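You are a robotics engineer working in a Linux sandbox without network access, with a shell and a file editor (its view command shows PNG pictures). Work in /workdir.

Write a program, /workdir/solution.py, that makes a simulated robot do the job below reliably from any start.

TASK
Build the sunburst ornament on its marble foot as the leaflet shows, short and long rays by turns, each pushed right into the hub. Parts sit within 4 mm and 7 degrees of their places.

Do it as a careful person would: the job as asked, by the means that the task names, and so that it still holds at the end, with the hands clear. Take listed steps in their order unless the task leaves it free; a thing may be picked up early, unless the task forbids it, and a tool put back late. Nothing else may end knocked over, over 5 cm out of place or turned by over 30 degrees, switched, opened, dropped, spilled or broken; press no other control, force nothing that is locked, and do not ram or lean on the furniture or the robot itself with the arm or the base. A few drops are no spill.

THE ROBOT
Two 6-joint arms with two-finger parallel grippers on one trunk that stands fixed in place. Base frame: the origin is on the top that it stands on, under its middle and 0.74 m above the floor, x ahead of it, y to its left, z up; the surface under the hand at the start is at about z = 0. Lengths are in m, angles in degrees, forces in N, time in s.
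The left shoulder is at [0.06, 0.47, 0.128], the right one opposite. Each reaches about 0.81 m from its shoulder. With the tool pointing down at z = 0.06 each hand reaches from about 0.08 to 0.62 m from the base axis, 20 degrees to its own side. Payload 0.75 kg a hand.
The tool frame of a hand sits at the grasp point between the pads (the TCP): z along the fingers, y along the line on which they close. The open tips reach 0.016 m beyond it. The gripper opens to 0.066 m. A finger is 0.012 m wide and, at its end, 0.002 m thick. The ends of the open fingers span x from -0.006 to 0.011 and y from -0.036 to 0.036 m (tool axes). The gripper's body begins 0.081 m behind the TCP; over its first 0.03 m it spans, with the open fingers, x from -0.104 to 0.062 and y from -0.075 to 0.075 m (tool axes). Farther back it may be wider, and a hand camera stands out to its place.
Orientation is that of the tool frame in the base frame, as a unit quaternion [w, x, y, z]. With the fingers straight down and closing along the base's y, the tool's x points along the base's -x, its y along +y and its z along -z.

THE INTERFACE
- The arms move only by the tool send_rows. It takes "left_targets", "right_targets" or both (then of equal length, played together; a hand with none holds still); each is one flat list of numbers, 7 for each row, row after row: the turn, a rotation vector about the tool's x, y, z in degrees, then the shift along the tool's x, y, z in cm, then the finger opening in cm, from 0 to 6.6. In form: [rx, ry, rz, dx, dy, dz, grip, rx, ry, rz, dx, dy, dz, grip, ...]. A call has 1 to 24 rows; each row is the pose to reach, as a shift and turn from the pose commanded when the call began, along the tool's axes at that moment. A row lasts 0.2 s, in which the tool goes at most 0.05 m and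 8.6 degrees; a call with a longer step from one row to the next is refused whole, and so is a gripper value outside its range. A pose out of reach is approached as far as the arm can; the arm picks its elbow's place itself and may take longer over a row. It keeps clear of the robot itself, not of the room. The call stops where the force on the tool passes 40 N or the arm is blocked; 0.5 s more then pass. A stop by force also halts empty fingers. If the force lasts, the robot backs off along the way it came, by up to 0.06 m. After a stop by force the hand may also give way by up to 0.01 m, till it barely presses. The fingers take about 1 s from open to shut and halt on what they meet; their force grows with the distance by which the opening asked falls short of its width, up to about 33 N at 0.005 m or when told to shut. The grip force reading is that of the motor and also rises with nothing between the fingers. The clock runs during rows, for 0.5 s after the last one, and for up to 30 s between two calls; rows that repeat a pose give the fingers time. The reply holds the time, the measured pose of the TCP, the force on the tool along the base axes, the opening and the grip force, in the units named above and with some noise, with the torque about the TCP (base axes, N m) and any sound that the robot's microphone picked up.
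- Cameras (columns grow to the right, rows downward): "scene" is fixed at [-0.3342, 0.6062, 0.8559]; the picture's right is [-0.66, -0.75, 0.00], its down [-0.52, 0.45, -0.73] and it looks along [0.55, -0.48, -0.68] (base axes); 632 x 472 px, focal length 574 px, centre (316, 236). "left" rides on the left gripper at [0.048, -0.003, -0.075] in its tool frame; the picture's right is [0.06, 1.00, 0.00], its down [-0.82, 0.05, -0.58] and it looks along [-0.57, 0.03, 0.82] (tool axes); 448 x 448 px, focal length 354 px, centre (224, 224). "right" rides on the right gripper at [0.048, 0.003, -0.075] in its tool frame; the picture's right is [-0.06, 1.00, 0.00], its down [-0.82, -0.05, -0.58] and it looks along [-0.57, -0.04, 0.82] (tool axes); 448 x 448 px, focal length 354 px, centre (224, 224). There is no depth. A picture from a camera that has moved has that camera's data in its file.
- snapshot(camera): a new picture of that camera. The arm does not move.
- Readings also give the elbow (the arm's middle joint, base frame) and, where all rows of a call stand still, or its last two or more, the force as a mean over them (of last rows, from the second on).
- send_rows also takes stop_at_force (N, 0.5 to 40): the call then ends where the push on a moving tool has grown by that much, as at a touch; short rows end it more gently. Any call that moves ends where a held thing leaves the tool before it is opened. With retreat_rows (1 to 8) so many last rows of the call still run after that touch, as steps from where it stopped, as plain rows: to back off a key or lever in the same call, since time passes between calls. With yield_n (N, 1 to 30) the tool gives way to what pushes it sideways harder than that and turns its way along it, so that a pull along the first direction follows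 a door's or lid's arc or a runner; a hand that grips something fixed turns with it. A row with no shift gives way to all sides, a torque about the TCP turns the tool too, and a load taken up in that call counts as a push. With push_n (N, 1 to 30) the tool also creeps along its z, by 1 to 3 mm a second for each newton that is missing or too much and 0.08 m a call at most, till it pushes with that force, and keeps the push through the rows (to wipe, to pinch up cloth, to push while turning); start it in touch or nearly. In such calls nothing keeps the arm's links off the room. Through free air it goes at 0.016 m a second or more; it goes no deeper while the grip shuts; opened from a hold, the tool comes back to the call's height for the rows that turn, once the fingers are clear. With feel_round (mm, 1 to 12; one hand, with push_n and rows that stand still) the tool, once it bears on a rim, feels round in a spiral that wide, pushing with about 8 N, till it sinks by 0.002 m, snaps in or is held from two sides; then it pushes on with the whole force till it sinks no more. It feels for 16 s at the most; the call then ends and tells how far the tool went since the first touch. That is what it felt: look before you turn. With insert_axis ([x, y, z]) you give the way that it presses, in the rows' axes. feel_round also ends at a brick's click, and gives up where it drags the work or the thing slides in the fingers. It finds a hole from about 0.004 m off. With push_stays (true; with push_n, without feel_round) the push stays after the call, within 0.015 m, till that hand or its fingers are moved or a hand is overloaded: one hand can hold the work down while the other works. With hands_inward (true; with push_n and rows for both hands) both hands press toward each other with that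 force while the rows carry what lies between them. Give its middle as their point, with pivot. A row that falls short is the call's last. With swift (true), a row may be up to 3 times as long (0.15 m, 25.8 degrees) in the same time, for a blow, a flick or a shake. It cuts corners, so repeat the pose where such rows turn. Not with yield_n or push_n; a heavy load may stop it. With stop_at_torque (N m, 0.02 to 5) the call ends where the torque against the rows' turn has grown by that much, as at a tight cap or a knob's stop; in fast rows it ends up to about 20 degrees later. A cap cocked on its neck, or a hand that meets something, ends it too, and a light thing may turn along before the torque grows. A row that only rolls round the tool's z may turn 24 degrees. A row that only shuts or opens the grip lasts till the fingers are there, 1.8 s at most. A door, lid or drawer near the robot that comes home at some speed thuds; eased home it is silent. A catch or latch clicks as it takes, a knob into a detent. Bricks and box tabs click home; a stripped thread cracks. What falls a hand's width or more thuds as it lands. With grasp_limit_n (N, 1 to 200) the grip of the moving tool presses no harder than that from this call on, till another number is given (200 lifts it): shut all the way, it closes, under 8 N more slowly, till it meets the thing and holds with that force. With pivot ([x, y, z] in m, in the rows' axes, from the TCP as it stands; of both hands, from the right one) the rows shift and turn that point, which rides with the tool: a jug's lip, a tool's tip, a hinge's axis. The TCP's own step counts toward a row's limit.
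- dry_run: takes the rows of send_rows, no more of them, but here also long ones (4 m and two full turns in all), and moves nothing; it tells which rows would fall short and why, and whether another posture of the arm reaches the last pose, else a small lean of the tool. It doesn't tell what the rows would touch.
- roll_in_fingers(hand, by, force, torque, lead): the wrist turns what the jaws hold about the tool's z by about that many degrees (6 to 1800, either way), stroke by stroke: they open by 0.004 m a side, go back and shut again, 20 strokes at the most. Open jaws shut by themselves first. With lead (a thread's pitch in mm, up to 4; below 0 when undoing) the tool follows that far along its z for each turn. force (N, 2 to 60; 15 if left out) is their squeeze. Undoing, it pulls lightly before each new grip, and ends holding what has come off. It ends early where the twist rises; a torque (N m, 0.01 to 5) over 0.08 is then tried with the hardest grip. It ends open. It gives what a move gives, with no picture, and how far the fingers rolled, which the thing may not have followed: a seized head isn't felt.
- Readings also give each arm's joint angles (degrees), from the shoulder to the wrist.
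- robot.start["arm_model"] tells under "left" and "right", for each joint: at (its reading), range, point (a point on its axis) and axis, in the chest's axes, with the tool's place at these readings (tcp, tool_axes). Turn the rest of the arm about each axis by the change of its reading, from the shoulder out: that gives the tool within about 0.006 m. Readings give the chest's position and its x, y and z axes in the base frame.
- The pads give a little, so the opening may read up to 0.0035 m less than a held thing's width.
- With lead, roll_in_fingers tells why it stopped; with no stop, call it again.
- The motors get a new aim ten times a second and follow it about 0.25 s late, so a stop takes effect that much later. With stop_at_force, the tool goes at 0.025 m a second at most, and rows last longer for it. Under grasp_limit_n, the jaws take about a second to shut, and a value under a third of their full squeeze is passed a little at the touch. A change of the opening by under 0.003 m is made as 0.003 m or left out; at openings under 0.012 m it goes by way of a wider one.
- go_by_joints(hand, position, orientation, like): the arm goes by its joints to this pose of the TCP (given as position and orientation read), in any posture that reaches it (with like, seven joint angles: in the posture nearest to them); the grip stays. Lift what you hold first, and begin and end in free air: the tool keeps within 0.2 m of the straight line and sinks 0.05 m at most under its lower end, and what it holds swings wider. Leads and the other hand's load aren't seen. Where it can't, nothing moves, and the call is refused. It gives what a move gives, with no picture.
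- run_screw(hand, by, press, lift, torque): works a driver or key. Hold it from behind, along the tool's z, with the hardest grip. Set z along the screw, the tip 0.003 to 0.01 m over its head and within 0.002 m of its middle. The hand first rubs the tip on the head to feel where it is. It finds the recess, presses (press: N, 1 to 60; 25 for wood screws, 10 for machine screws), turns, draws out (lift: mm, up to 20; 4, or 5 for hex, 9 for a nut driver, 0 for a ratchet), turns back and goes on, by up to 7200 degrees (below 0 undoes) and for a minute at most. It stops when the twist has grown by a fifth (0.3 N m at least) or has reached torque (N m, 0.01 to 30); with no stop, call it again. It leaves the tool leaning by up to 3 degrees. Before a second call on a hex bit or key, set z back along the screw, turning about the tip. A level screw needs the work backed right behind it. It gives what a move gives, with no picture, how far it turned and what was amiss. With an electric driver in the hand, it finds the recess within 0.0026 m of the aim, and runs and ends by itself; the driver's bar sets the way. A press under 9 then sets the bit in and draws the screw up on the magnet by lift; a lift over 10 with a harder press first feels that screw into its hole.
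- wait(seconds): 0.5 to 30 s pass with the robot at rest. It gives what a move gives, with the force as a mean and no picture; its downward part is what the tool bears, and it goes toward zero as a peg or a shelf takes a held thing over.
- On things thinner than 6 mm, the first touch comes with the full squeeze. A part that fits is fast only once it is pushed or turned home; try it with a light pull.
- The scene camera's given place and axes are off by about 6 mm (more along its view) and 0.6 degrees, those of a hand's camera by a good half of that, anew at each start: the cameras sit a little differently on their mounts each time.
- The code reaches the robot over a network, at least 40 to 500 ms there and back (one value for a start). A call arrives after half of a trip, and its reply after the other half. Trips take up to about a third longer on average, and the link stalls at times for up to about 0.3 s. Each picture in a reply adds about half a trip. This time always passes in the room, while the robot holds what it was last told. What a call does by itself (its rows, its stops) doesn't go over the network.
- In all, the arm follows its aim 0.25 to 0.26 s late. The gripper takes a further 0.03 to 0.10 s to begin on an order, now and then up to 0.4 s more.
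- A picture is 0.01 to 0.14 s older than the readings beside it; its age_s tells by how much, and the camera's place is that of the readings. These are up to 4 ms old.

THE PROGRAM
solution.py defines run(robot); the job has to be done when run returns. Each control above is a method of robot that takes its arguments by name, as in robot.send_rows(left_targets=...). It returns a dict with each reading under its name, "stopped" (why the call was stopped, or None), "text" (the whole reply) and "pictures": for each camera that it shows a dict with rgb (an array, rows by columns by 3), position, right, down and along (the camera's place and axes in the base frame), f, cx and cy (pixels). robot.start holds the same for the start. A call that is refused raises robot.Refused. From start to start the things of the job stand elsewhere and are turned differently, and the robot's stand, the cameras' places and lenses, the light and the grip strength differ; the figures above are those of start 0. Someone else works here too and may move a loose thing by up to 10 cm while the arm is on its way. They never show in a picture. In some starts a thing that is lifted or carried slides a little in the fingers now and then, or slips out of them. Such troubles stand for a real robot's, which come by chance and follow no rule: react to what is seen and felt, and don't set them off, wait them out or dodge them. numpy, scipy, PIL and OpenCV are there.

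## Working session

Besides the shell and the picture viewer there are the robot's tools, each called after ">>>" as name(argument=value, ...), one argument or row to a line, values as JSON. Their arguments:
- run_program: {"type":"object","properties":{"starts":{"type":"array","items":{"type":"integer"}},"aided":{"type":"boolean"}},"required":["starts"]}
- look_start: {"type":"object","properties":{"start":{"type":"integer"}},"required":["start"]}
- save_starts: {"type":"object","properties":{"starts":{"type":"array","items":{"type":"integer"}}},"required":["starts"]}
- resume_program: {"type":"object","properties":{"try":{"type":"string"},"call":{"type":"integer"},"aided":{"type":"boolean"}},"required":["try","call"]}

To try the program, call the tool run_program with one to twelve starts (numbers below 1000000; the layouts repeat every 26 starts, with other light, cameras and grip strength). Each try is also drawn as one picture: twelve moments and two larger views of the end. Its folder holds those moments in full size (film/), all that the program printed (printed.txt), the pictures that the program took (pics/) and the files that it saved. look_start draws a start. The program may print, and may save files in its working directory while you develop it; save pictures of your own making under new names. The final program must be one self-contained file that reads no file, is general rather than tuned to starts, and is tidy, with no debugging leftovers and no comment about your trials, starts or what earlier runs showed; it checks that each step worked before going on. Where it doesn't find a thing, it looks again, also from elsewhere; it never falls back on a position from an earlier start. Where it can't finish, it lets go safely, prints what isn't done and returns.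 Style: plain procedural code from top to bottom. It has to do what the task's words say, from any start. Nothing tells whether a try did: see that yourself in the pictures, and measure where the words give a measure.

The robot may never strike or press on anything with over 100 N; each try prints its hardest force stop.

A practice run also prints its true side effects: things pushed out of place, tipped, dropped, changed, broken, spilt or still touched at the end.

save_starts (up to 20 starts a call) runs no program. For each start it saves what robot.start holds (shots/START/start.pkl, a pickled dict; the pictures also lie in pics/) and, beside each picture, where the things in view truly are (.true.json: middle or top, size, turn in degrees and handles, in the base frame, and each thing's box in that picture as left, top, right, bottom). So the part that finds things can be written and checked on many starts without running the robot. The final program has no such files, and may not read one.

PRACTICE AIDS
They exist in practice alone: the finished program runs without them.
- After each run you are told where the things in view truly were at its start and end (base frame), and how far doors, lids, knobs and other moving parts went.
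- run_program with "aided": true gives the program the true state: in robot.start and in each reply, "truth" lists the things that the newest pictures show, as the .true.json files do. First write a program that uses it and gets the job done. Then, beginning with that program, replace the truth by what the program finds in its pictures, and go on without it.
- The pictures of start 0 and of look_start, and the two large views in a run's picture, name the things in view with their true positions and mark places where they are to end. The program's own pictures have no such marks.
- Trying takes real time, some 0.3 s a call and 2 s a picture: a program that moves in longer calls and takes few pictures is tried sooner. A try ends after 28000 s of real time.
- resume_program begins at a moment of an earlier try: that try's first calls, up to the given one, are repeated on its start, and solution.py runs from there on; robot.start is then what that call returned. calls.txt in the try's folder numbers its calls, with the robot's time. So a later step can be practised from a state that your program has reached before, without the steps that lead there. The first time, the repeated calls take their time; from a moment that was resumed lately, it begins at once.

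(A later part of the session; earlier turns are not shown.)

```bash
cd /workdir && sed -n 1,400p src/p2_vision.py
```

```text
# ---------------------------------------------------------------- what is known
# Every frame has a pose in its parent's axes (the bench, a hand or another thing) and six rows
# in one shared covariance. The rows of a hand are the errors of its six joint readings.

STANDING = ["foot", *BLOCKS, "leaflet", *BEADS]
THINGS = [*STANDING, *SLOTS]
PARTS = [*BEADS, "hub", *RAY_LENGTH]
FRAMES = [*HANDS, "left base", "right base", "left camera", "right camera", *THINGS]
ROWS = {name: slice(6 * k, 6 * k + 6) for k, name in enumerate(FRAMES)}
covariance = np.zeros((6 * len(FRAMES), 6 * len(FRAMES)))
poses, parents = {}, {}
lost = set()  # things that are not where they were last seen
fallen = set()  # beads that may have tipped over
origins = {}  # where holders stood before they were dragged
arms = {hand: SimpleNamespace(error=np.zeros(6), dead_ends=[]) for hand in HANDS}


def spread(tilt, yaw, across, along):
    """A covariance from degrees about x and y, about z, and millimetres across and along z."""
    return np.diag(np.array([tilt * DEG, tilt * DEG, yaw * DEG, across * MM, across * MM, along * MM]) ** 2)


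def doubt_afresh(name, block):
    covariance[ROWS[name]] = covariance[:, ROWS[name]] = 0
    covariance[ROWS[name], ROWS[name]] = block


def doubt_more(name, block):
    covariance[ROWS[name], ROWS[name]] += block


def note(name, parent, pose, block):
    poses[name], parents[name] = pose, parent
    doubt_afresh(name, block)


def forget_errors(hand):
    arms[hand].error = np.zeros(6)
    note(hand + " base", None, SHOULDER[hand], 0)
    note(hand + " camera", hand, CAMERA[hand], 0)


def doubt_arms():
    for hand in HANDS:
        doubt_afresh(hand, np.diag(np.array([0.8, 0.8, 0.8, 2.2, 2.2, 2.2]) * DEG) ** 2)
        doubt_afresh(hand + " base", spread(0.25, 0.25, 3, 1.5))
        doubt_afresh(hand + " camera", spread(0.35, 0.35, 1.2, 3))


def stance():
    return {hand: (arm.read, arm.opening) for hand, arm in arms.items()}


def assume(readings):
    for hand, arm in arms.items():
        arm.read, arm.opening = readings[hand]


def joints(hand):
    """The true joint angles."""
    return arms[hand].read + arms[hand].error


def tool_at(hand, q):
    return link_poses(poses[hand + " base"], q)[6]


def where(name):
    if name is None:
        return np.eye(4)
    return tool_at(name, joints(name)) if name in HANDS else where(parents[name]) @ poses[name]


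def middle_of(name):
    return carry(where(name), SOLIDS[kind_of(name)][0][1][None])[0]


def leverage(name):
    """How a frame moves, in its own axes, with each row of the covariance."""
    if name is None:
        return np.zeros((6, len(covariance)))
    parent = name + " base" if name in HANDS else parents[name]
    rows = adjoint(inverse(where(name)) @ where(parent)) @ leverage(parent)
    rows[:, ROWS[name]] += joint_twists(where(parent), joints(name)) if name in HANDS else np.eye(6)
    return rows


def relative(name, other):
    """The pose of one frame in the axes of another, and its leverage."""
    pose = inverse(where(other)) @ where(name)
    return pose, leverage(name) - adjoint(inverse(pose)) @ leverage(other)


def hand_over(name, parent):
    """Lets a thing ride with another parent from now on."""
    pose, rows = relative(name, parent)
    change = np.eye(len(covariance))
    change[ROWS[name]] = rows
    covariance[:] = change @ covariance @ change.T
    poses[name], parents[name] = pose, parent


def reframe(name, symmetry):
    """Gives a thing other axes, in which it looks the same."""
    change = np.eye(len(covariance))
    change[ROWS[name], ROWS[name]] = adjoint(inverse(symmetry))
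    covariance[:] = change @ covariance @ change.T
    poses[name] = poses[name] @ symmetry


def learn(rows, misfit, noise):
    """A Kalman update with a measurement that is linear in the rows."""
    gain = np.linalg.solve(rows @ covariance @ rows.T + noise, rows @ covariance).T
    keep = np.eye(len(covariance)) - gain @ rows
    covariance[:] = keep @ covariance @ keep.T + gain @ noise @ gain.T
    step = gain @ misfit
    for hand in HANDS:
        arms[hand].error = arms[hand].error + step[ROWS[hand]]
    for name in poses:
        poses[name] = poses[name] @ from_twist(step[ROWS[name]])


def found_things():
    return [name for name in THINGS if name in poses]


def bearers(name):
    """A thing and, in turn, the things that bear it."""
    return [name] + bearers(parents.get(name)) if name in THINGS else []


def borne_by(parent):
    return [name for name in found_things() if parents[name] == parent]


def missing(name):
    return name not in poses or not lost.isdisjoint(bearers(name))


def place_of(seat):
    return where(seat.bearer) @ seat.pose


def offset_from(seat, name):
    """How a part lies to a seat: where its mouth is (seat axes), its tilt, and the doubt across."""
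    pose, rows = relative(name, seat.bearer)
    pose, mouth = inverse(seat.pose) @ pose, mouth_of(seat.kind)
    across = (pose[:3, :3] @ adjoint(shift(-mouth))[3:] @ rows)[:2]
    doubt = np.sqrt(np.linalg.eigvalsh(across @ covariance @ across.T).max())
    return carry(pose, mouth[None])[0] - mouth, np.arccos(min(pose[2, 2], 1)), doubt


def engaged(seat, name):
    offset, tilt, _ = offset_from(seat, name)
    return np.linalg.norm(offset[:2]) < 4 * MM and -6 * MM < offset[2] < seat.depth - 3 * MM and tilt < 10 * DEG


def occupant(seat):
    """The part that has been left in a seat."""
    return next((name for name in borne_by(seat.bearer) if kind_of(name) == seat.kind
                 and np.linalg.norm(offset_from(seat, name)[0][:2]) < 6 * MM), None)


def berths(name):
    """The empty seats and slots that a part can slide into."""
    return [seat for seat in [*SEATS, *SLOTS.values()]
            if seat.kind == kind_of(name) and not missing(seat.bearer) and occupant(seat) is None]


def thing_bodies(names):
    return [placed(where(name), body) for name in names for body in SOLIDS[kind_of(name)]]


def finger_bodies(tool, opening):
    return [placed(tool, solid(finger_points(opening, side))) for side in (-1, 1)]


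def hand_bodies(tool, opening):
    return [placed(tool, body) for body in HAND_BODIES] + finger_bodies(tool, opening)


def arm_bodies(hand, q=None):
    frames = link_poses(poses[hand + " base"], joints(hand) if q is None else q)
    links = [rod(*carry(frames[k], np.array([start, end])), radius) for k, start, end, radius in LINKS]
    return links + hand_bodies(frames[6], arms[hand].opening)


def in_the_way(hand, names):
    """The bodies that may hide these things from a hand's camera, but for that hand's fingers."""
    others = [name for name in THINGS if name not in names and not missing(name)]
    return FIXTURES[1:] + arm_bodies(OTHER[hand]) + thing_bodies(others)


def hiding(hand, names):
    return in_the_way(hand, names) + finger_bodies(where(hand), arms[hand].opening)


# ---------------------------------------------------------------- seeing

def hidden(eye, points, bodies, margin):
    """Which points lie behind or in one of the bodies, these grown by the margin."""
    out = np.zeros(len(points), bool)
    middle = points.mean(0)
    size, sight_line = np.linalg.norm(points - middle, axis=1).max() + abs(margin), middle - eye
    for planes, centre, extent in bodies:
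        share = min(max((centre - eye) @ sight_line / (sight_line @ sight_line), 0), 1)
        if np.linalg.norm(centre - eye - share * sight_line) > extent + size:
            continue
        at_eye = planes[:, :3] @ eye + planes[:, 3] - margin
        at_point = points @ planes[:, :3].T + planes[:, 3] - margin
        crossing = at_eye / (at_eye - at_point + 1e-12)
        enters = np.where(at_eye > 0, np.where(at_point < 0, crossing, 2), 0).max(1)
        leaves = np.where((at_eye <= 0) & (at_point > 0), crossing, 1).min(1)
        out |= enters < leaves
    return out


def pixels(picture, points):
    return points[..., :2] / np.maximum(points[..., 2:], 1e-3) * picture.focal + picture.centre


def in_frame(picture, spots, border):
    return (np.abs(spots - picture.centre) < picture.centre - border).all(-1)


def showing(picture, kind, pose, camera, bodies):
    """The outline rows that show of a thing at this pose in the camera's axes, and their share."""
    eye = inverse(pose)[:3, 3]
    rows = outline(kind, eye)
    rows[:, 6] *= np.linalg.norm(np.cross(rows[:, 3:6], unit(rows[:, :3] - eye)), axis=1) + 0.01
    points = carry(pose, rows[:, :3])
    seen = in_frame(picture, pixels(picture, points), 6) & ~hidden(camera[:3, 3], carry(camera, points), bodies, MM)
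    if len(SOLIDS[kind]) > 1:
        seen &= ~hidden(eye, rows[:, :3], SOLIDS[kind], -0.4 * MM)
    return rows[seen], rows[seen, 6].sum() / rows[:, 6].sum()


def edge_geometry(picture, pose, rows):
    """Pixels of outline rows, their normals, and how far a twist of the thing moves them that way."""
    points, directions = carry(pose, rows[:, :3]), rows[:, 3:6] @ pose[:3, :3].T
    spots = pixels(picture, points)
    normals = unit(pixels(picture, points + 1e-4 * directions) - spots)[:, ::-1] * [1, -1]
    inward = -(normals * points[:, :2]).sum(1) / points[:, 2]
    pull = np.column_stack([normals, inward]) * picture.focal / points[:, 2:] @ pose[:3, :3]
    return spots, normals, np.hstack([np.cross(rows[:, :3], pull), pull])


def edge_strengths(picture, spots, normals, reach):
    """Along each normal, every half pixel: how clearly (0 to 1) an edge runs across it."""
    steps = np.arange(-2 * reach - 1, 2 * reach + 2) / 2
    grid = (spots[:, None] + steps[:, None] * normals[:, None]).astype(np.float32)
    aside = (normals[:, None, ::-1] * [1, -1]).astype(np.float32)
    lines = [cv2.remap(picture.smooth, grid + k * aside, None, cv2.INTER_LINEAR, borderMode=cv2.BORDER_REPLICATE)
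             for k in (-1.2, 0, 1.2)]
    mean = sum(lines) / 3
    across = np.linalg.norm(mean[:, 2:] - mean[:, :-2], axis=2)
    along = np.linalg.norm(lines[2] - lines[0], axis=2)[:, 1:-1] / 2.4
    clear = across ** 2 / (across ** 2 + picture.grain ** 2 + 2 * along ** 2)
    peaks = (across[:, 1:-1] >= across[:, :-2]) & (across[:, 1:-1] > across[:, 2:])
    bend = np.minimum(across[:, :-2] - 2 * across[:, 1:-1] + across[:, 2:], -1e-6)
    places = steps[2:-2] + 0.25 * np.clip((across[:, :-2] - across[:, 2:]) / bend, -2, 2)
    rank = across / (across + 0.3 * cv2.dilate(across, np.ones((1, 13))) + 1e-6) * 1.3
    return places, peaks * (clear * rank)[:, 1:-1]


def best_guesses(picture, pose, rows, prior):
    """A few unlike twists within the prior that put the outline on edges."""
    spots, normals, moves = edge_geometry(picture, pose, rows)
    sway = np.sqrt(np.einsum("ij,jk,ik->i", moves, prior, moves).mean())
    if sway < 0.6:
        return [np.zeros(6)]
    reach = int(min(3 * sway + 4, 60))
    _, strengths = edge_strengths(picture, spots, normals, reach)
    root = np.linalg.cholesky(prior + 1e-14 * np.eye(6))
    tries = rng.normal(size=(1500, 6))
    for blur in np.geomspace(max(sway / 3, 0.8), 0.8, 4):
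        field = cv2.GaussianBlur(strengths.astype(np.float32), (0, 1), 2 * blur) * 5 * blur
        offsets = tries @ (moves @ root).T
        columns = np.clip(np.rint(2 * offsets).astype(int) + 2 * reach - 1, 0, field.shape[1] - 1)
        scores = np.tanh(field)[np.arange(len(rows)), columns] @ rows[:, 6] / rows[:, 6].sum()
        scores -= 0.004 * (tries ** 2).sum(1)
        leaders = []
        while len(leaders) < 6 and scores.max() > -9:
            leaders.append(tries[scores.argmax()])
            scores[np.abs(offsets - offsets[scores.argmax()]).mean(1) < blur] = -9
        local = np.linalg.inv(np.eye(6) + (moves @ root).T @ (moves @ root) / len(rows) / (0.5 * blur) ** 2)
        tries = np.vstack([leaders, *(rng.multivariate_normal(k, local, 200) for k in leaders)])
    return [root @ k for k in leaders[:3]]


def settle(picture, start, twist, rows, prior):
    """Draws the outline onto the nearest edges: the twist, its weight and the share on edges."""
    stiffness = np.linalg.inv(prior + 1e-14 * np.eye(6))
    for slack in (1.5, 1.0, 0.7, 0.5):
        spots, normals, moves = edge_geometry(picture, start @ from_twist(twist), rows)
        places, strengths = edge_strengths(picture, spots, normals, 4)
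        merit = strengths / (1 + (places / slack) ** 2 / 2) ** 2
        pick = np.arange(len(rows)), merit.argmax(1)
        weights = rows[:, 6] * merit[pick]
        worth = weights * min(0.3, 16 / rows[:, 6].sum()) / 0.3 ** 2
        weight = moves.T * worth @ moves
        pull = moves.T * worth @ places[pick]
        measured = weight @ twist + pull
        twist = np.linalg.solve(weight + stiffness, measured)
    return SimpleNamespace(twist=twist, weight=weight, measured=measured,
                           support=weights.sum() / rows[:, 6].sum(), strain=twist @ stiffness @ twist)


def fit(picture, name, prior, restarts=0):
    """The best fit of a thing's outline within the prior; None if too little of it should show."""
    camera, kind = where(picture.hand + " camera"), kind_of(name)
    start, bodies = inverse(camera) @ where(name), hiding(picture.hand, [name])
    rows, share = showing(picture, kind, start, camera, bodies)
    if len(rows) < 12 or share < 0.2:
        return None
    guesses, fits = best_guesses(picture, start, rows, prior), []
    for centre in rng.multivariate_normal(np.zeros(6), prior, restarts, check_valid="ignore"):
        guesses.append(centre + best_guesses(picture, start @ from_twist(centre), rows, prior / 5)[0])
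    for guess in guesses:
        rows, share = showing(picture, kind, start @ from_twist(guess), camera, bodies)
        if len(rows) >= 12:
            fits.append(settle(picture, start, guess, rows, prior))
    return max(fits, key=lambda one: one.support - 0.004 * one.strain, default=None)


def model_noise(picture, name):
    """What no fit gets rid of: the readings' noise, and distance judged from a size."""
    pose, kind = relative(name, picture.hand + " camera")[0], kind_of(name)
    eye = inverse(pose)[:3, 3]
    far, noise = np.linalg.norm(eye), spread(0.6, 0.6, 3, 2) if name == "leaflet" else spread(0.08, 0.08, 0.08, 0.08)
    noise[3:, 3:] += (0.0004 * far) ** 2 * np.eye(3)
    if kind not in RAY_LENGTH:
        depth = eye * (0.1 * MM + 0.15 * far / picture.focal) / SOLIDS[kind][0][2]
        return noise + np.outer([*0 * Z, *depth], [*0 * Z, *depth])
    # Of a thin ray the picture tells only the plane that it lies in, and the line of sight to one end.
    tip_shows = in_frame(picture, pixels(picture, pose[:3, 3]), 8) and not hidden(
        where(picture.hand + " camera")[:3, 3], where(name)[None, :3, 3], hiding(picture.hand, [name]), 0)[0]
    end = Z * (0 if tip_shows else RAY_LENGTH[kind] - HEAD_LENGTH / 2)
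    tilt = 5 * DEG * unit(np.cross(eye, Z))
    unseen = np.array([[*0 * Z, *0.04 * (eye - end)], [*tilt, *np.cross(end, tilt)]])
    return noise + unseen.T @ unseen


def sight(picture, name, restarts=0):
    """Learns a thing's pose from a picture, and tells what share of its outline was found.

    That is 0 if it was missed and None if it can't show.
    """
    rows, noise = relative(name, picture.hand + " camera")[1], model_noise(picture, name)
    best = fit(picture, name, rows @ covariance @ rows.T + noise, restarts)
    if best is None:
        return None
    if best.support < (0.42 if name in STANDING else 0.36) or best.strain > 20:
        return 0
    values, vectors = np.linalg.eigh(best.weight)
    roots = np.sqrt(np.maximum(values, 1e-3))
    whiten = roots[:, None] * vectors.T
    learn(whiten @ rows, vectors.T @ best.measured / roots, np.eye(6) + whiten @ noise @ whiten.T)
    return best.support


def bore_turns(picture, name):
    """The turns of a bead at which the rims of a flat and of the bore lie best on edges."""
    (radius, half), pose = BEADS[name], relative(name, picture.hand + " camera")[0]
    eye, count = inverse(pose)[:3, 3], 700
    size = radius / np.linalg.norm(eye) * picture.focal
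    if size < 15 or not in_frame(picture, pixels(picture, pose[:3, 3]), 0):
        return []
    rims = np.vstack([ring(np.sqrt(radius ** 2 - half ** 2), half, radius / 7), ring(BORE, half, 2 * MM)])
    turns = aimed(np.zeros((count, 3)), unit(rng.normal(size=(count, 3))) + 0.5 * unit(eye), X)
    eyes = eye @ turns[:, :3, :3]
    show = (eyes[:, 2:] > half) | (eyes @ rims[:, :3].T > radius ** 2)
    spots, normals, _ = edge_geometry(picture, pose, np.vstack([moved(each, rims) for each in turns]))
    strengths = edge_strengths(picture, spots, normals, 2 + int(size / 18))[1].max(1).reshape(count, -1)
    scores, best = ((strengths - strengths[show].mean()) * show).sum(1), []
    for _ in range(3):
        best.append(turns[scores.argmax()])
        scores[turns[:, :3, 2] @ best[-1][:3, 2] > 0.98] = -np.inf
    return best


def play_of(name, slide=1.5):
    """How a thing may shift on what bears it: between the pads, round a pin or in a hole, or on the bench."""
    kind, parent, swing = kind_of(name), parents[name], 1.5 + slide
    if parent is None or parent.endswith("camera"):
        pivot, play = inverse(where(name)) @ shift(middle_of(name)), spread(0.02, swing / 2, slide, 0.05)
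    elif parent in HANDS:
        pivot, roll = inverse(poses[name]) @ shift(PAD), swing / 2 if kind in BEADS else 0.7
        play = np.diag(np.array([roll * DEG, swing * DEG, roll * DEG, slide * MM, 0.3 * MM, slide * MM]) ** 2)
    elif kind in BEADS:
        pivot, play = np.eye(4), spread(1.5, 1, 0.5, slide / 2)
    else:
        pivot, play = shift((-0.03 if kind == "hub" else 0.01) * Z), spread(1.5 + swing / 6, swing / 2, 0.25, slide / 2)
    return adjoint(pivot) @ play @ adjoint(pivot).T


def unsettle(name, share=1.0):
    doubt_more(name, share ** 2 * play_of(name))
```

```bash
cd /workdir && sed -n 400,709p src/p2_vision.py
```

```text
    doubt_more(name, share ** 2 * play_of(name))


def remembered():
    return dict(poses), dict(parents), covariance.copy(), [arms[hand].error for hand in HANDS], set(lost)


def recall(memory):
    for now, then in zip((poses, parents, lost), (memory[0], memory[1], memory[4])):
        now.clear()
        now.update(then)
    covariance[:] = memory[2]
    for hand, error in zip(HANDS, memory[3]):
        arms[hand].error = error


def mishaps(pictures, name, missed):
    """What may have become of a thing: a turn, a leeway, the picture and restarts to seek it with, and the odds."""
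    for leeway, restarts, odds in ((2 * play_of(name), 0, 0.06), (play_of(name, 9), 14 * missed, 0.1)):
        for picture in pictures:
            yield np.eye(4), leeway, picture, restarts, odds
    for picture in pictures if parents[name] != "foot" and (name in fallen or name in BEADS and missed) else []:
        for change in bore_turns(picture, name):
            yield change, spread(4, 1, 2, 2), picture, 0, 0.13


def track(pictures, name):
    """Sights a thing in each picture; it is taken to have shifted if that fits them all clearly better."""
    def lengths():
        return [len(outline(kind_of(name), relative(picture.hand + " camera", name)[0][:3, 3])) for picture in pictures]

    def merit_of(shares):
        return sum(max(share - 0.25, 0.05) * now / first
                   for share, now, first in zip(shares, lengths(), at_first) if share is not None)

    at_first = lengths()
    before, best = remembered(), [sight(picture, name) for picture in pictures]
    shown = [picture for picture, share in zip(pictures, best) if share is not None]
    most, after = merit_of(best), remembered()
    recall(before)
    for change, leeway, first, restarts, odds in mishaps(shown, name, 0 in best):
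        if most + odds < 0.59 * len(shown):
            reframe(name, change)
            doubt_more(name, leeway)
            found = sight(first, name, restarts)
            shares = [found if picture is first else sight(picture, name) for picture in pictures] if found else []
            if found and merit_of(shares) - odds > most:
                most, best, after = merit_of(shares) - odds, shares, remembered()
            recall(before)
    recall(after)
    return best


def picture_from(hand, data):
    """Prepares a picture: edges are sought in the roots of its colours, things by their tint."""
    smooth = cv2.GaussianBlur(16 * np.sqrt(data["rgb"].astype(np.float32) + 10), (0, 0), 0.7)
    logs = np.log(cv2.GaussianBlur(data["rgb"].astype(np.float32), (0, 0), 1) + 8)
    warmth, light = logs[..., 0] - logs[..., 2], logs.mean(2)
    warmth -= np.percentile(warmth, 12)
    light -= np.median(light[warmth < 0.05])
    tints = np.select([warmth < 0.17, (warmth > 0.55) & (light < -0.12), warmth > 0.55, light > -0.1],
                      [TABLE, BROWN, WOOD, PALE], DULL)
    yellow = cv2.morphologyEx(logs[..., 1] - logs[..., 2], cv2.MORPH_CLOSE, np.ones((3, 3)))
    ridges = cv2.morphologyEx(yellow, cv2.MORPH_TOPHAT, cv2.getStructuringElement(cv2.MORPH_ELLIPSE, (31, 31)))
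    brass = (ridges > 0.13) & (yellow > np.percentile(yellow, 12) + 0.42)
    grain = 1.5 + 2.5 * np.median(np.linalg.norm(np.diff(smooth, axis=0), axis=2))
    return SimpleNamespace(hand=hand, stance=stance(), smooth=smooth, tints=tints, brass=brass, grain=grain,
                           focal=data["f"], centre=np.array([data["cx"], data["cy"]]) - 0.5)


# ---------------------------------------------------------------- finding things anew

TABLE, PALE, WOOD, BROWN, DULL, UNSEEN, BRASS = range(7)
BARE, METAL, NO_RAY = [1, -0.2, -0.5, -0.3, 0, 0], [-1, 0.5, 0, 0, 0, 0, 1], [1, 0.9, 1, 0.5, 0.6, 0, -0.8]
LOOKS = {  # how well each tint suits each group of a thing's marks
    "foot": ([-1, 1, -0.5, -0.5, 0, 0], BARE),
    "leaflet": ([-3, 1, 0, 0, 0.3, 0], BARE),
    "large bead": ([-1, -0.3, 0.5, 1, 0.3, 0], BARE),
    "small bead": ([-1, 1, -0.5, -0.5, 0.4, 0], BARE),
    "hub holder": ([-1, -1, 1, 0.6, 0, 0], BARE),
    "ray holder": ([-1, -1, 1, 0.6, 0, 0], BARE),
    "short ray": (METAL, [-1, 0.3, 0.1, 1, 0.8, 0, -0.5], NO_RAY),
    "long ray": (METAL, METAL, NO_RAY),
}
TOPS = {"foot": FOOT_BOX[1], **{name: box[1] for name, box in BLOCKS.items()}}  # half sizes and height


def rests(kind):
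    """The ways in which a thing can rest on a spot and look much the same."""
    if kind in BEADS:
        return shift([BEADS[kind][1] * Z])
    return turn(2, np.radians({"hub holder": [0, 90], "ray holder": [0, 180], "foot": [0, 180]}.get(kind, [0])))


def ground_at(points):
    """The height of the bench, or of the block on it, at each point."""
    return np.max([0 * points[..., 2]] + [
        top[2] * (np.abs(carry(inverse(where(name)), points)[..., :2]) < top[:2]).all(-1)
        for name, top in TOPS.items() if not missing(name)], axis=0)


def lying(kind, spots):
    """A ray's poses along the x of these spots: it rests on the two points that hold its middle highest."""
    middle = 0.55 * RAY_LENGTH[kind]
    along = np.linspace(0, RAY_LENGTH[kind] - 0.008, 12) - middle
    radii = np.interp(along + middle - RAY_LENGTH[kind], HEAD_PROFILE[:-1, 1], HEAD_PROFILE[:-1, 0])
    heights = ground_at(carry(spots, np.outer(along, X))) + radii
    before, after = np.array(list(product(np.flatnonzero(along < 0), np.flatnonzero(along > 0)))).T
    slopes = (heights[:, after] - heights[:, before]) / (along[after] - along[before])
    levels = heights[:, before] - slopes * along[before]
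    slope = np.clip(slopes[np.arange(len(spots)), levels.argmax(1)], -0.7, 0.7)
    return spots @ shift(np.outer(levels.max(1), Z)) @ turn(1, np.pi / 2 - np.arctan(slope)) @ shift(-middle * Z)


def marks(kind):
    """Points on a resting thing (of a ray, on its shaft and on its head) and points just around it."""
    if kind in BEADS:
        radius = BEADS[kind][0]
        return ring(0.7 * radius, 0, 1)[:, :3], ring(1.3 * radius + 2 * MM, 0, 1)[:, :3]
    if kind in RAY_LENGTH:
        length = RAY_LENGTH[kind]
        shaft = np.outer(np.linspace(0.002, length - HEAD_LENGTH, 10), Z)
        head = np.outer(length - np.array([0.007, 0.011, 0.015, 0.019, 0.023]), Z)
        beside = np.vstack([shaft[::2] + 0.007 * Y, head[1:-1] + 0.011 * Y])
        beyond = np.outer([-0.012, -0.008, -0.004, length + 0.005], Z)
        return (shaft, np.vstack([head, head[1:-1] - 0.004 * Y, head[1:-1] + 0.004 * Y]),
                np.vstack([beside, beside * [1, -1, 1], beyond]))
    grid = np.array([(u, v) for u in np.linspace(-1, 1, 7) for v in np.linspace(-1, 1, 5)])
    border = grid[np.abs(grid).max(1) == 1]
    if kind == "leaflet":
        low, high = LEAFLET_FACE[0], LEAFLET_FACE[2]
        before = [(u * high[0], low[1] - 0.01, 0) for u in np.linspace(-1, 1, 13)]
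        beside = [(u * (high[0] + 0.012), low[1] + v, 1.77 * v) for u in (-1, 1) for v in (0, 0.02, 0.04)]
        return (low + high) / 2 + (high - low) * 0.47 * grid[:, [0, 1, 1]], np.array(before + beside)
    half = TOPS[kind]
    return (np.column_stack([grid * (half[:2] - 4 * MM), np.full(len(grid), half[2])]),
            np.column_stack([border * (half[:2] + 14 * MM), np.full(len(border), half[2] / 2)]))


def unexplained(picture, name):
    """The picture's tints, but for what the robot and the other known things cover; a ray may lie on a block."""
    camera, size, is_ray = where(picture.hand + " camera"), picture.tints.shape[::-1], kind_of(name) in RAY_LENGTH
    grid = np.stack(np.meshgrid(*(np.arange(1.5, each, 4) for each in size)), -1)
    ways = np.dstack([(grid - picture.centre) / picture.focal, np.ones(grid.shape[:2])]) @ camera[:3, :3].T
    bench = camera[:3, 3] + ways * camera[2, 3] / np.maximum(-ways[..., 2:], 0.2)
    bodies = hiding(picture.hand, [name, *TOPS] if is_ray else [name])
    covered = hidden(camera[:3, 3], bench.reshape(-1, 3), bodies, 2.5 * MM * is_ray).reshape(grid.shape[:2])
    covered = cv2.resize(covered.astype(np.uint8), size, interpolation=cv2.INTER_NEAREST) > 0
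    tints = np.select([covered, picture.brass & is_ray], [UNSEEN, BRASS], picture.tints)
    tints[0, 0] = UNSEEN
    return tints


def tints_at(picture, tints, points):
    spots = np.rint(pixels(picture, carry(inverse(where(picture.hand + " camera")), points))).astype(int)
    spots[~in_frame(picture, spots, 1)] = 0
    return tints[spots[..., 1], spots[..., 0]]


def likeness(picture, tints, kind, stands):
    """How much the picture looks like this thing at each of these poses, 1 at best."""
    total = []
    for points, merits in zip(marks(kind), LOOKS[kind]):
        met = tints_at(picture, tints, carry(stands, points))
        total.append(np.array(merits)[met].mean(-1) / np.maximum(0.1 + 0.9 * (met != UNSEEN).mean(-1), 0.5))
    return 0.6 * np.min(total, axis=0) + 0.4 * np.mean(total, axis=0)


def likely_spot(picture, name):
    """The place and turn on the bench at which the picture looks most like this thing, and how much."""
    kind, tints = kind_of(name), unexplained(picture, name)
    step, rest = 0.005 if kind in BEADS else 0.004 if kind in RAY_LENGTH else 0.016, rests(kind)[0]
    xs, yaws = np.arange(-0.14, 0.55, step), np.arange(-170, 190 * (kind in PARTS), 360 if kind in BEADS else 12) * DEG
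    if kind == "leaflet":
        xs, yaws = np.arange(0.24, 0.62, step), np.arange(-125, -45, 7) * DEG
    places = np.stack(np.meshgrid(xs, np.arange(-0.6, 0.62, step), rest[2, 3]), -1).reshape(-1, 3)
    to_camera = inverse(where(picture.hand + " camera"))
    places = places[in_frame(picture, pixels(picture, carry(to_camera, places)), -60)]
    if name in poses and kind not in PARTS:
        places = places[np.linalg.norm(places - where(name)[:3, 3], axis=1) < 0.16]
    if kind in RAY_LENGTH:
        above = tints_at(picture, tints, places[:, None] + np.outer([3, 12, 21, 31], Z) * MM)
        places = places[(above == BRASS).any(1) & (np.linalg.norm(carry(to_camera, places), axis=1) < 0.45)]
    else:
        places = places[~np.isin(tints_at(picture, tints, places), [TABLE] + [UNSEEN] * (kind in BEADS))]
    if len(places) == 0:
        return np.eye(4), 0
    tries = np.array([(x, y, yaw) for x, y, _ in places for yaw in yaws])
    for scale in (0.5, 0.25, 0.12, 0):
        spots = shift(tries * [1, 1, 0]) @ turn(2, tries[:, 2])
        spots = lying(kind, spots) if kind in RAY_LENGTH else spots
        scores = likeness(picture, tints, kind, spots @ rest) - 0.25 * np.abs(spots[:, 2, 2]) * (kind in RAY_LENGTH)
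        leaders = tries[np.argsort(-scores)[:10]]
        tries = (leaders + scale * rng.normal(size=(60, len(leaders), 3)) * [step, step, 0.2]).reshape(-1, 3)
    return spots[scores.argmax()], scores.max()


def rest_on_bench(name, height):
    """Learns that a thing stands upright at this height."""
    pose = where(name)
    rows = np.kron(np.eye(2), pose[:3, :3]) @ leverage(name)
    misfit = [*np.cross(pose[:3, 2], Z)[:2], height - pose[2, 3]]
    learn(rows[[0, 1, 5]], np.array(misfit), np.diag([0.001, 0.001, 1e-4]) ** 2)


def try_stand(picture, name, stand):
    """Supposes that a thing rests like this on the bench, and tells how well it and its parts then fit."""
    camera, kind = picture.hand + " camera", kind_of(name)
    if kind in RAY_LENGTH:  # from afar, its shadow has clearer edges than a lying ray
        note(name, None, stand, abs(stand[2, 2]) * spread(6, 0, 6, 6))
        unsettle(name, 2)
        return likeness(picture, unexplained(picture, name), kind, stand) - 0.35
    for part, slot in SLOTS.items():
        if slot.bearer == name and name not in poses:
            note(part, name, slot.pose, spread(1.5, 1.5, 0.6, 0.3))
    note(name, camera, inverse(where(camera)) @ stand, spread(2, 5, 15 if name == "leaflet" else 7, 5))
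    support = track([picture], name)[0] if name in fallen else sight(picture, name)
    if not support:
        return 0
    shown = showing(picture, kind, poses[name], where(camera), hiding(picture.hand, [name]))[1]
    hand_over(name, None)
    if name not in fallen or poses[name][2, 2] > 0.95:
        rest_on_bench(name, stand[2, 3])
    if name in BLOCKS and borne_by(name):  # only its parts tell which way round a holder stands
        parts = [share for share in (sight(picture, part) for part in borne_by(name)) if share is not None]
        support = (support + np.mean(parts)) / 2 if any(parts) else 0
    return support * min(0.4 + shown, 1)


def try_berth(picture, name, seat):
    """Supposes that a part has slid into a seat or slot, and tells how well it then fits."""
    note(name, seat.bearer, seat.pose, 0)
    unsettle(name)
    return (track([picture], name)[0] or 0) - 0.05


def discover(picture, name):
    """Seeks a thing anywhere in this picture, and tells how well it fits."""
    kind = kind_of(name)
    trials = [(try_berth, seat) for seat in berths(name) if name in poses
              and (seat.bearer in BLOCKS or np.linalg.norm((place_of(seat) - where(name))[:2, 3]) < 0.04)]
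    spot, score = likely_spot(picture, name) if kind in LOOKS else (None, 0)
    if score > 0.5:
        stands = spot @ rests(kind)
        if name == "foot":
            stands = stands[[np.argmax(stands[:, :3, 0] @ (where(name)[:3, 0] if name in poses else -Y))]]
        trials += [(try_stand, stand) for stand in stands]
    before = remembered()
    best, after = 0, before
    for trial, place in trials:
        lost.discard(name)
        merit = trial(picture, name, place)
        if merit > max(best, 0.4 if kind in PARTS else 0.5):
            best, after = merit, remembered()
        recall(before)
    recall(after)
    return best


def gone(picture, name):
    """Whether the picture shows the bare bench where a thing should stand."""
    tints = tints_at(picture, unexplained(picture, name), carry(where(name), marks(kind_of(name))[0]))
    return np.mean(tints == TABLE) > 0.5


def take_in(pictures, focus=()):
    """Learns from pictures of one moment where everything stands, and tells which things they showed."""
    seen = set()
    for name in THINGS:
        shares = []
        if not missing(name):
            shares = track(pictures, name) if name in focus else [sight(picture, name) for picture in pictures]
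        if shares and not any(shares) and parents[name] is None and kind_of(name) in LOOKS:
            lost.update(name for picture, share in zip(pictures, shares) if share == 0 and gone(picture, name))
        sought = name in lost or name in STANDING and name not in poses
        if any(shares) or sought and any(discover(picture, name) for picture in pictures):
            seen.add(name)
    return seen


def refit(pictures):
    """Fits the pictures afresh, in this order, and tells for each hand how well its pictures then agree."""
    doubt_arms()
    for name in found_things():
        doubt_afresh(name, spread(0.05, 3, 8, 0.1) if parents[name] is None else spread(1.5, 1.5, 0.6, 0.3))
    for picture in pictures:
        assume(picture.stance)
        take_in([picture])
    shares = {hand: [] for hand in HANDS}
    for picture in pictures:
        assume(picture.stance)
        fits = [fit(picture, name, spread(0.1, 0.1, 0.4, 0.4)) for name in ("foot", *BLOCKS) if not missing(name)]
        shares[picture.hand] += [one.support for one in fits if one]
    return {hand: np.mean(shares[hand] or 0) for hand in HANDS}


def calibrate(pictures):
    """Goes over the same pictures again. A first fit on a wrong edge spoils the rest, so other orders are tried."""
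    now, best, most = stance(), None, -1
    for _ in range(8):
        agreement = refit(pictures)
        if sum(agreement.values()) > most:
            best, most = remembered(), sum(agreement.values())
        worse = min(HANDS, key=agreement.get)
        if agreement[worse] > 0.62:
            break
        forget_errors(worse)
        pictures = sorted(pictures, key=lambda picture: (picture.hand == worse, rng.random()))
    recall(best)
    assume(now)
```

```bash
cd /workdir && cat src/p3_motion.py
```

```text
# ---------------------------------------------------------------- planning

JOINT_WEIGHTS = np.array([1.2, 1.2, 1.0, 0.6, 0.7, 0.45])
LINK_BALLS = [(k, balls_along(start, end, radius)) for k, start, end, radius in LINKS]
LINK_BALLS[0] = (1, LINK_BALLS[0][1][4:])
FAR = 0.04
MAY_STAND = {"leaflet": solid(corners([0.29, -0.1, 0], [0.7, 0.8, 0.28])),  # kept clear till these are found
             **{name: solid(corners([-0.1, -0.4, 0], [0.5, 0.4, 0.14])) for name in ("foot", *BLOCKS)}}


def load_of(hand):
    return next(iter(borne_by(hand)), None)


def obstacles(hand, leave_out=(), other_arm=True):
    """The bodies that this arm has to keep off."""
    held = [hand] if other_arm else HANDS
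    names = [name for name in found_things() if name not in leave_out and parents[name] not in held
             and not (name in lost and kind_of(name) in PARTS)]
    unknown = [body for name, body in MAY_STAND.items() if name not in poses]
    return FIXTURES + unknown + thing_bodies(names) + (arm_bodies(OTHER[hand]) if other_arm else [])


def gaps(centres, radii, bodies):
    """For each set of balls, its least distance from the bodies, FAR at most."""
    points, sizes = np.ascontiguousarray(centres.reshape(-1, 3).T), np.tile(radii, len(centres))
    least, squares = np.full(len(sizes), FAR), (points ** 2).sum(0)
    for planes, centre, extent in bodies:
        near = np.flatnonzero(squares - 2 * centre @ points < (extent + FAR + radii.max()) ** 2 - centre @ centre)
        least[near] = np.minimum(least[near], (planes[:, :3] @ points[:, near] + planes[:, 3:]).max(0) - sizes[near])
    return least.reshape(len(centres), len(radii)).min(1)


def clearance(hand, q, bodies, opening, load=None):
    """How far the arm, at each of these postures, keeps from the bodies and from itself."""
    frames = link_poses(poses[hand + " base"], q)
    balls = hand_balls(opening)
    if load:
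        part = BALLS[kind_of(load)]
        balls = np.vstack([balls, np.column_stack([carry(poses[load], part[:, :3]), part[:, 3]])])
    parts = [(6, balls)] + LINK_BALLS
    centres = np.concatenate([carry(frames[k], rows[:, :3]) for k, rows in parts], 1)
    least = gaps(centres, np.concatenate([rows[:, 3] for _, rows in parts]), bodies)
    outer = balls[(balls[:, 2] > -0.135) & (balls[:, 3] > 0.01)]
    for k, start, end, radius in LINKS[:2]:
        centres = carry(inverse(frames[k]) @ frames[6], outer[:, :3])
        least = np.minimum(least, 4 * gaps(centres, outer[:, 3], [rod(start, 0.85 * np.array(end), radius - 0.003)]))
    return least


def slack(hand, q):
    """How far the nearest joint is from its end."""
    read = q - arms[hand].error
    return np.minimum(read - JOINT_LOW[hand], JOINT_HIGH[hand] - read).min(-1)


def postures(hand, tools):
    return joint_angles(poses[hand + " base"], tools)


def slide(tools, way, distances):
    """Each tool pose shifted along its way by each of the distances."""
    return shift(np.asarray(way)[..., None, :] * np.asarray(distances)[:, None]) @ tools[..., None, :, :]


def gap_costs(gap):
    return np.where(gap > 0.8 * MM, 6 * np.exp(-np.abs(gap) / 0.005) + 8 * np.exp(-np.abs(gap) / 0.0013), np.inf)


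def stroke_costs(hand, strokes, bodies, opening, costs=0.0, within=np.inf):
    """Adds to the costs of rows of postures as they near obstacles, joint ends, or a straight wrist or elbow.

    Rows that are unfit, or can't come within so much of the cheapest, cost infinitely much.
    """
    room = slack(hand, strokes).min(1)
    smooth = np.abs(np.diff(strokes, axis=1)).max((1, 2), initial=0) < 0.8
    costs = costs + np.exp((np.radians([52, 17]) - strokes[..., [2, 4]].min(1)) / (7 * DEG)).sum(1)
    costs += sum(3.0 * (travel(strokes, posture) < 0.25).any(1) for posture in arms[hand].dead_ends)
    costs = np.where((room > 0) & smooth, costs + 4 * np.exp(-np.abs(room) / 0.04), np.inf)
    order, totals = np.argsort(costs)[:np.isfinite(costs).sum()], np.full(len(strokes), np.inf)
    for first in range(0, len(order), 200):
        batch = order[first:first + 200]
        if costs[batch[0]] > totals.min() + within:
            break
        batch = batch[clearance(hand, strokes[batch, 2], bodies, opening) > 0]
        gap = clearance(hand, strokes[batch].reshape(-1, 6), bodies, opening)
        totals[batch] = costs[batch] + gap_costs(gap.reshape(len(batch), strokes.shape[1]).min(1))
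    return totals


def travel(first, second):
    return np.linalg.norm((first - second) * JOINT_WEIGHTS, axis=-1)


def route(hand, goal):
    """Postures that lead from the present one to the goal through free air, or None."""
    bodies, opening, load = obstacles(hand), arms[hand].opening, load_of(hand)
    ends = np.array([joints(hand), goal])
    end_gaps = clearance(hand, ends, bodies, opening, load)

    def free(q):
        from_ends = travel(q[:, None], ends)
        needed = np.minimum((end_gaps - 0.002 - 0.25 * np.abs(end_gaps) + 0.03 * from_ends).min(1), 0.02)
        return clearance(hand, q, bodies, opening, load) > needed

    def passable(first, second):
        return free(np.linspace(first, second, 3 + int(travel(first, second) / 0.03))).all()

    if passable(*ends):
        return ends[1:]
    tools = tool_at(hand, ends)
    ways = [np.broadcast_to(Z, (2, 3)), -tools[:, :3, 2], unit(Z + X - tools[:, :3, 2])]
    nodes = np.vstack([postures(hand, slide(tools, way, [0.04, 0.08, 0.14])).reshape(-1, 6) for way in ways])
    nodes = np.vstack([nodes[slack(hand, nodes) > 0], HOME[hand]])
    mixes = rng.random((250, 1))
    drawn = mixes * rng.choice(nodes, 250) + (1 - mixes) * rng.choice(nodes, 250)
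    drawn += rng.normal(size=(250, 6)) * rng.uniform(0.03, 0.3, (250, 1)) / JOINT_WEIGHTS
    nodes = np.vstack([nodes, drawn[slack(hand, drawn) > 0]])
    nodes = np.vstack([ends, nodes[free(nodes)][:90]])
    lengths = travel(nodes[:, None], nodes) + 0.15
    for _ in range(200):
        reached, before = dijkstra(lengths, indices=0, return_predecessors=True)
        if np.isinf(reached[1]):
            return None
        path = [1]
        while path[0]:
            path.insert(0, before[path[0]])
        blocked = [(a, b) for a, b in zip(path, path[1:]) if not passable(nodes[a], nodes[b])]
        if not blocked:
            return nodes[path[1:]]
        for a, b in blocked:
            lengths[a, b] = lengths[b, a] = 0
    return None


def way_up(hand):
    """Postures that lift the hand above everything on the bench, leaning it as the reach demands."""
    tool = where(hand)
    rise = max(0.33 - tool[2, 3], 0.01) * (Z - 0.1 * X)
    axis = unit(np.cross(tool[:3, 3] - SHOULDER[hand][:3, 3], Z))
    shares = np.linspace(0.25, 1, 4)[:, None]
    leans = np.arange(0, 60, 5)[:, None, None] * DEG * shares * axis
    tools = from_twist(np.concatenate([leans, 0 * leans], -1).reshape(-1, 6)).reshape(-1, 4, 4, 4) @ tool
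    tools[..., :3, 3] = tool[:3, 3] + shares * rise
    paths = postures(hand, tools)
    return paths[np.argmax(np.isfinite(paths).all((1, 2)) & (slack(hand, paths[:, -1]) > 0))]


def looking_from(hand, eyes, target, up):
    """Tool poses whose camera is at the eyes, sees the target and has `up` toward the picture's top."""
    cameras = aimed(eyes, target - eyes, np.cross(target - eyes, up)) @ turn(0, -8 * DEG)
    return cameras @ inverse(poses[hand + " camera"])


HOME = {hand: joint_angles(SHOULDER[hand], shift([0.27, 0.42 * SIDE[hand], 0.34]) @ turn(1, np.pi)) for hand in HANDS}


# ---------------------------------------------------------------- moving
# An arm's goal is the posture that it should read; its aim is what it is told, so that it gets there
# against friction and weight.

TRAIL = np.array([[-0.14, -3.85, -0.88, -0.2, -0.2, -0.17],  # of falling angles; the shoulder's per metre of reach
                  [0.14, -0.3, 0, 0.2, 0.2, 0.17]]) * DEG  # of rising angles


clock = SimpleNamespace(now=0.0, limit=np.inf)  # in the robot's seconds; the job is given up at the limit


def hear(reply):
    """Takes the readings from a reply; the tool's pose refines the coarser joint angles."""
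    clock.now = reply["t"]
    for hand, arm in arms.items():
        q = np.radians(reply[hand + "_joint angles"])[[0, 1, 3, 4, 5, 6]]
        q[[0, 3, 5]] *= -SIDE[hand]
        pose = shift(reply[hand + "_position"])
        pose[:3, :3] = Rotation.from_quat(np.roll(reply[hand + "_orientation"], -1)).as_matrix()
        trust = 0.0006 / np.array([0.0008] * 3 + [0.00012] * 3)
        rows = trust[:, None] * joint_twists(SHOULDER[hand], q)
        misfit = trust * to_twist(inverse(link_poses(SHOULDER[hand], q)[6]) @ pose)
        arm.read = q + np.linalg.solve(rows.T @ rows + np.eye(6), rows.T @ misfit)
        arm.opening = max(reply[hand + "_gripper_width"], 0)
        arm.angles = reply[hand + "_joint angles"]


def begin(robot):
    hear(robot.start)
    clock.limit = clock.now + 2400
    for hand, arm in arms.items():
        arm.aim = arm.goal = arm.read
        arm.grip, arm.rising, arm.trim = WIDE_OPEN, np.ones(6, int), np.zeros((2, 6))
        forget_errors(hand)
    doubt_arms()


def time_is_up():
    return clock.now > clock.limit


def reset_aim(robot, hand):
    """Aims the arm at its present pose: rows count from its aim, which is unknown at first and after a stop."""
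    arm = arms[hand]
    arm.aim = arm.goal = arm.read
    tool = link_poses(SHOULDER[hand], arm.read)[6]
    orientation = np.roll(Rotation.from_matrix(tool[:3, :3]).as_quat(), 1)
    with suppress(robot.Refused):
        hear(robot.go_by_joints(hand=hand, position=tool[:3, 3].tolist(), orientation=orientation.tolist(),
                                like=list(arm.angles)))


def trailing(hand, q):
    """How far the joints stay behind their aim on their present ways."""
    arm, frames = arms[hand], link_poses(SHOULDER[hand], q)
    reach = np.linalg.norm(((frames[4] + frames[6]) / 2 - SHOULDER[hand])[:2, 3])
    return (TRAIL * [1, reach, 1, 1, 1, 1] + arm.trim)[arm.rising, range(6)]


def small_steps(hand, start, path, pace):
    """Fills in postures along a path, so that no row is longer than the pace allows.

    A stretched arm goes more slowly, for its friction then reads as a large force.
    """
    steps = []
    for first, second in zip([start, *path], path):
        between = np.linspace(first, second, 21)
        tools = link_poses(SHOULDER[hand], between)[6]
        twists = to_twist(inverse(tools[:-1]) @ tools[1:])
        sizes = np.maximum(np.linalg.norm(twists[:, :3], axis=1) / (7 * DEG), np.linalg.norm(twists[:, 3:], axis=1) / 0.04)
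        sizes /= np.minimum(pace, np.maximum((between[1:, 2] / DEG - 28) / 50, 0.25))
        rows = np.append(0, np.cumsum(sizes + 1e-9))
        shares = np.interp(np.linspace(0, rows[-1], 2 + int(rows[-1]))[1:], rows, np.linspace(0, 1, 21))
        steps += list(first + np.outer(shares, second - first))
    return np.array(steps)


def as_rows(hand, aims):
    tools = link_poses(SHOULDER[hand], np.vstack([arms[hand].aim, aims]))[6]
    twists = to_twist(inverse(tools[0]) @ tools[1:]) * np.repeat([1 / DEG, 100], 3)
    for before, twist in zip(twists, twists[1:]):
        if np.linalg.norm(twist[:3] - before[:3]) > 180:
            twist[:3] -= 360 * unit(twist[:3])
    return {hand + "_targets": np.column_stack([twists, np.full(len(aims), 100 * arms[hand].grip)]).ravel().tolist()}


def allowed(robot, hand, path):
    """Asks the robot whether it can follow these postures."""
    steps = small_steps(hand, arms[hand].goal, path - arms[hand].error, 1)
    steps = steps[np.unique(np.linspace(0, len(steps) - 1, 24).round().astype(int))]
    try:
        return "fall short" not in robot.dry_run(**as_rows(hand, steps))["text"]
    except robot.Refused:
        return False


def send(robot, hand, aims):
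    arm = arms[hand]
    try:
        reply = robot.send_rows(**as_rows(hand, aims))
    except robot.Refused as refusal:
        reset_aim(robot, hand)
        raise Failed(f"the {hand} arm's move was refused: {refusal}") from refusal
    hear(reply)
    arm.aim = aims[-1]
    if reply["stopped"] or "out of reach" in reply["text"]:
        arm.dead_ends += [joints(hand)] * (not reply["stopped"])
        reset_aim(robot, hand)
        raise Failed(f"the {hand} arm stopped: {reply['stopped'] or 'out of reach'}")


def follow(robot, hand, path, pace=1.0):
    """Sends the arm through these postures and lets it settle."""
    if not np.isfinite(path).all():
        raise Failed(f"the {hand} arm doesn't reach that far")
    arm, aims = arms[hand], []
    for goal in small_steps(hand, arm.goal, path - arm.error, pace):
        arm.rising = np.where(np.abs(goal - arm.goal) > 0.02 * DEG, goal > arm.goal, arm.rising)
        arm.goal = goal
        aims.append(goal + trailing(hand, goal))
    aims = small_steps(hand, arm.aim, aims + aims[-1:], 1.15)
    for part in np.array_split(aims, 1 + (len(aims) - 1) // 24):
        send(robot, hand, part)


def move_straight(robot, hand, offset, pace=0.4):
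    """Shifts the tool from its goal along a straight line, as far as the joints allow."""
    tool, length = tool_at(hand, arms[hand].goal + arms[hand].error), np.linalg.norm(offset)
    path = postures(hand, slide(tool, unit(offset), np.linspace(0, length, 2 + int(length / 0.008))[1:]))
    within = np.logical_and.accumulate(slack(hand, path) > -0.3 * DEG)
    if within.any():
        follow(robot, hand, path[within], pace)


def set_grip(robot, hand, opening):
    arms[hand].grip = min(opening, WIDE_OPEN)
    send(robot, hand, np.tile(arms[hand].aim, (3, 1)))


def take_route(robot, hand, path):
    follow(robot, hand, np.repeat(path, 2, axis=0)[:-1])


def at_home(hand):
    return travel(joints(hand), HOME[hand]) < 0.1


def park(robot, hand):
    if not at_home(hand):
        path = route(hand, HOME[hand])
        if path is None:
            raise Failed(f"the {hand} arm finds no way back")
        take_route(robot, hand, path)


def go(robot, hand, strokes, costs, opening=None):
    """Moves to the start of the cheapest stroke that can be reached, and tells which that is.

    Empty fingers take the given opening: before the move if it is narrower, else after it.
    """
    other, tried = OTHER[hand], []
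    if opening and opening < arms[hand].grip:
        set_grip(robot, hand, opening)
    for k in np.argsort(costs)[:np.isfinite(costs).sum()]:
        if any(travel(strokes[k, 0], earlier) < 0.25 for earlier in tried):
            continue
        tried.append(strokes[k, 0])
        crowded = len(tried) > 2 or clearance(hand, strokes[k], arm_bodies(other), WIDE_OPEN).min() < 0.015
        if crowded and not load_of(other):
            park(robot, other)
        path = route(hand, strokes[k, 0])
        if path is not None and allowed(robot, hand, np.vstack([path, strokes[k]])):
            take_route(robot, hand, path)
            if opening and opening > arms[hand].grip:
                set_grip(robot, hand, opening)
            return k
        if len(tried) == 8:
            break
    arms[hand].dead_ends += tried
    raise Failed(f"the {hand} arm finds no way there")


def snapshot(robot, hand):
    return picture_from(hand, robot.snapshot(camera=hand)["pictures"][hand])


def move_to_view(robot, hand, points, far, liking, leave_out=(), keep_off=()):
    """Brings a camera to where it sees the points from about this far, if it can before the bare bench.

    liking gives a cost for each direction from the points to the camera.
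    """
    middle, count = points.mean(0), 3000
    ways = unit(rng.normal(size=(count, 3)))
    ways[:, 2] = np.abs(ways[:, 2])
    distances = far * rng.uniform(0.85, 1.4, count)
    eyes = middle + distances[:, None] * ways
    q = postures(hand, looking_from(hand, eyes, middle, rng.normal(size=(count, 3))))
    costs = liking(ways) + 3 * np.abs(distances / far - 1) + 0.4 * travel(q, joints(hand))
    costs[~(slack(hand, q) > 2 * DEG)] = np.inf
    costs[np.argsort(costs)[150:]] = np.inf
    opening = None if load_of(hand) else WIDE_OPEN
    chosen = np.flatnonzero(np.isfinite(costs))
    gap = clearance(hand, q[chosen], obstacles(hand) + list(keep_off), opening or arms[hand].opening, load_of(hand))
    costs[chosen] += np.where(gap > 0.015, np.exp(-np.abs(gap) / 0.015), np.inf)
    bodies = in_the_way(hand, leave_out)
    for k in np.flatnonzero(np.isfinite(costs)):
        costs[k] += 6 * hidden(eyes[k], points, bodies, 3 * MM).mean()
        costs[k] += hidden(eyes[k], points + 0.5 * unit(points - eyes[k]), bodies, 5 * MM).mean()
    go(robot, hand, q[:, None], costs, opening)


def creep_up(robot, hand, tool, way, point, within):
    """Comes to a tool pose along a way, till a point (tool axes) is on that line.

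    On the last stretch every joint turns as it will when the tool goes on, so that its friction is
    taken up. What is still missing then trims the aims, and the stretch is repeated.
    """
    arm = arms[hand]
    goal, before = postures(hand, slide(tool, way, [0, -0.008]))
    if not slack(hand, goal) > -0.3 * DEG:
        raise Failed(f"the {hand} arm doesn't reach that far")
    before = goal - np.sign(goal - before) * np.maximum(np.abs(goal - before), 0.35 * DEG)
    for _ in range(4):
        follow(robot, hand, np.linspace(before, goal, 4)[[0, 0, 1, 2, 3]], 0.3)
        arm.trim[arm.rising, range(6)] += 0.55 * np.clip(goal - joints(hand), -0.5 * DEG, 0.5 * DEG)
        miss = (carry(tool, point[None]) - carry(where(hand), point[None]))[0]
        if np.linalg.norm(miss - way * (miss @ way)) < within and abs(miss @ way) < within + MM:
            break
```

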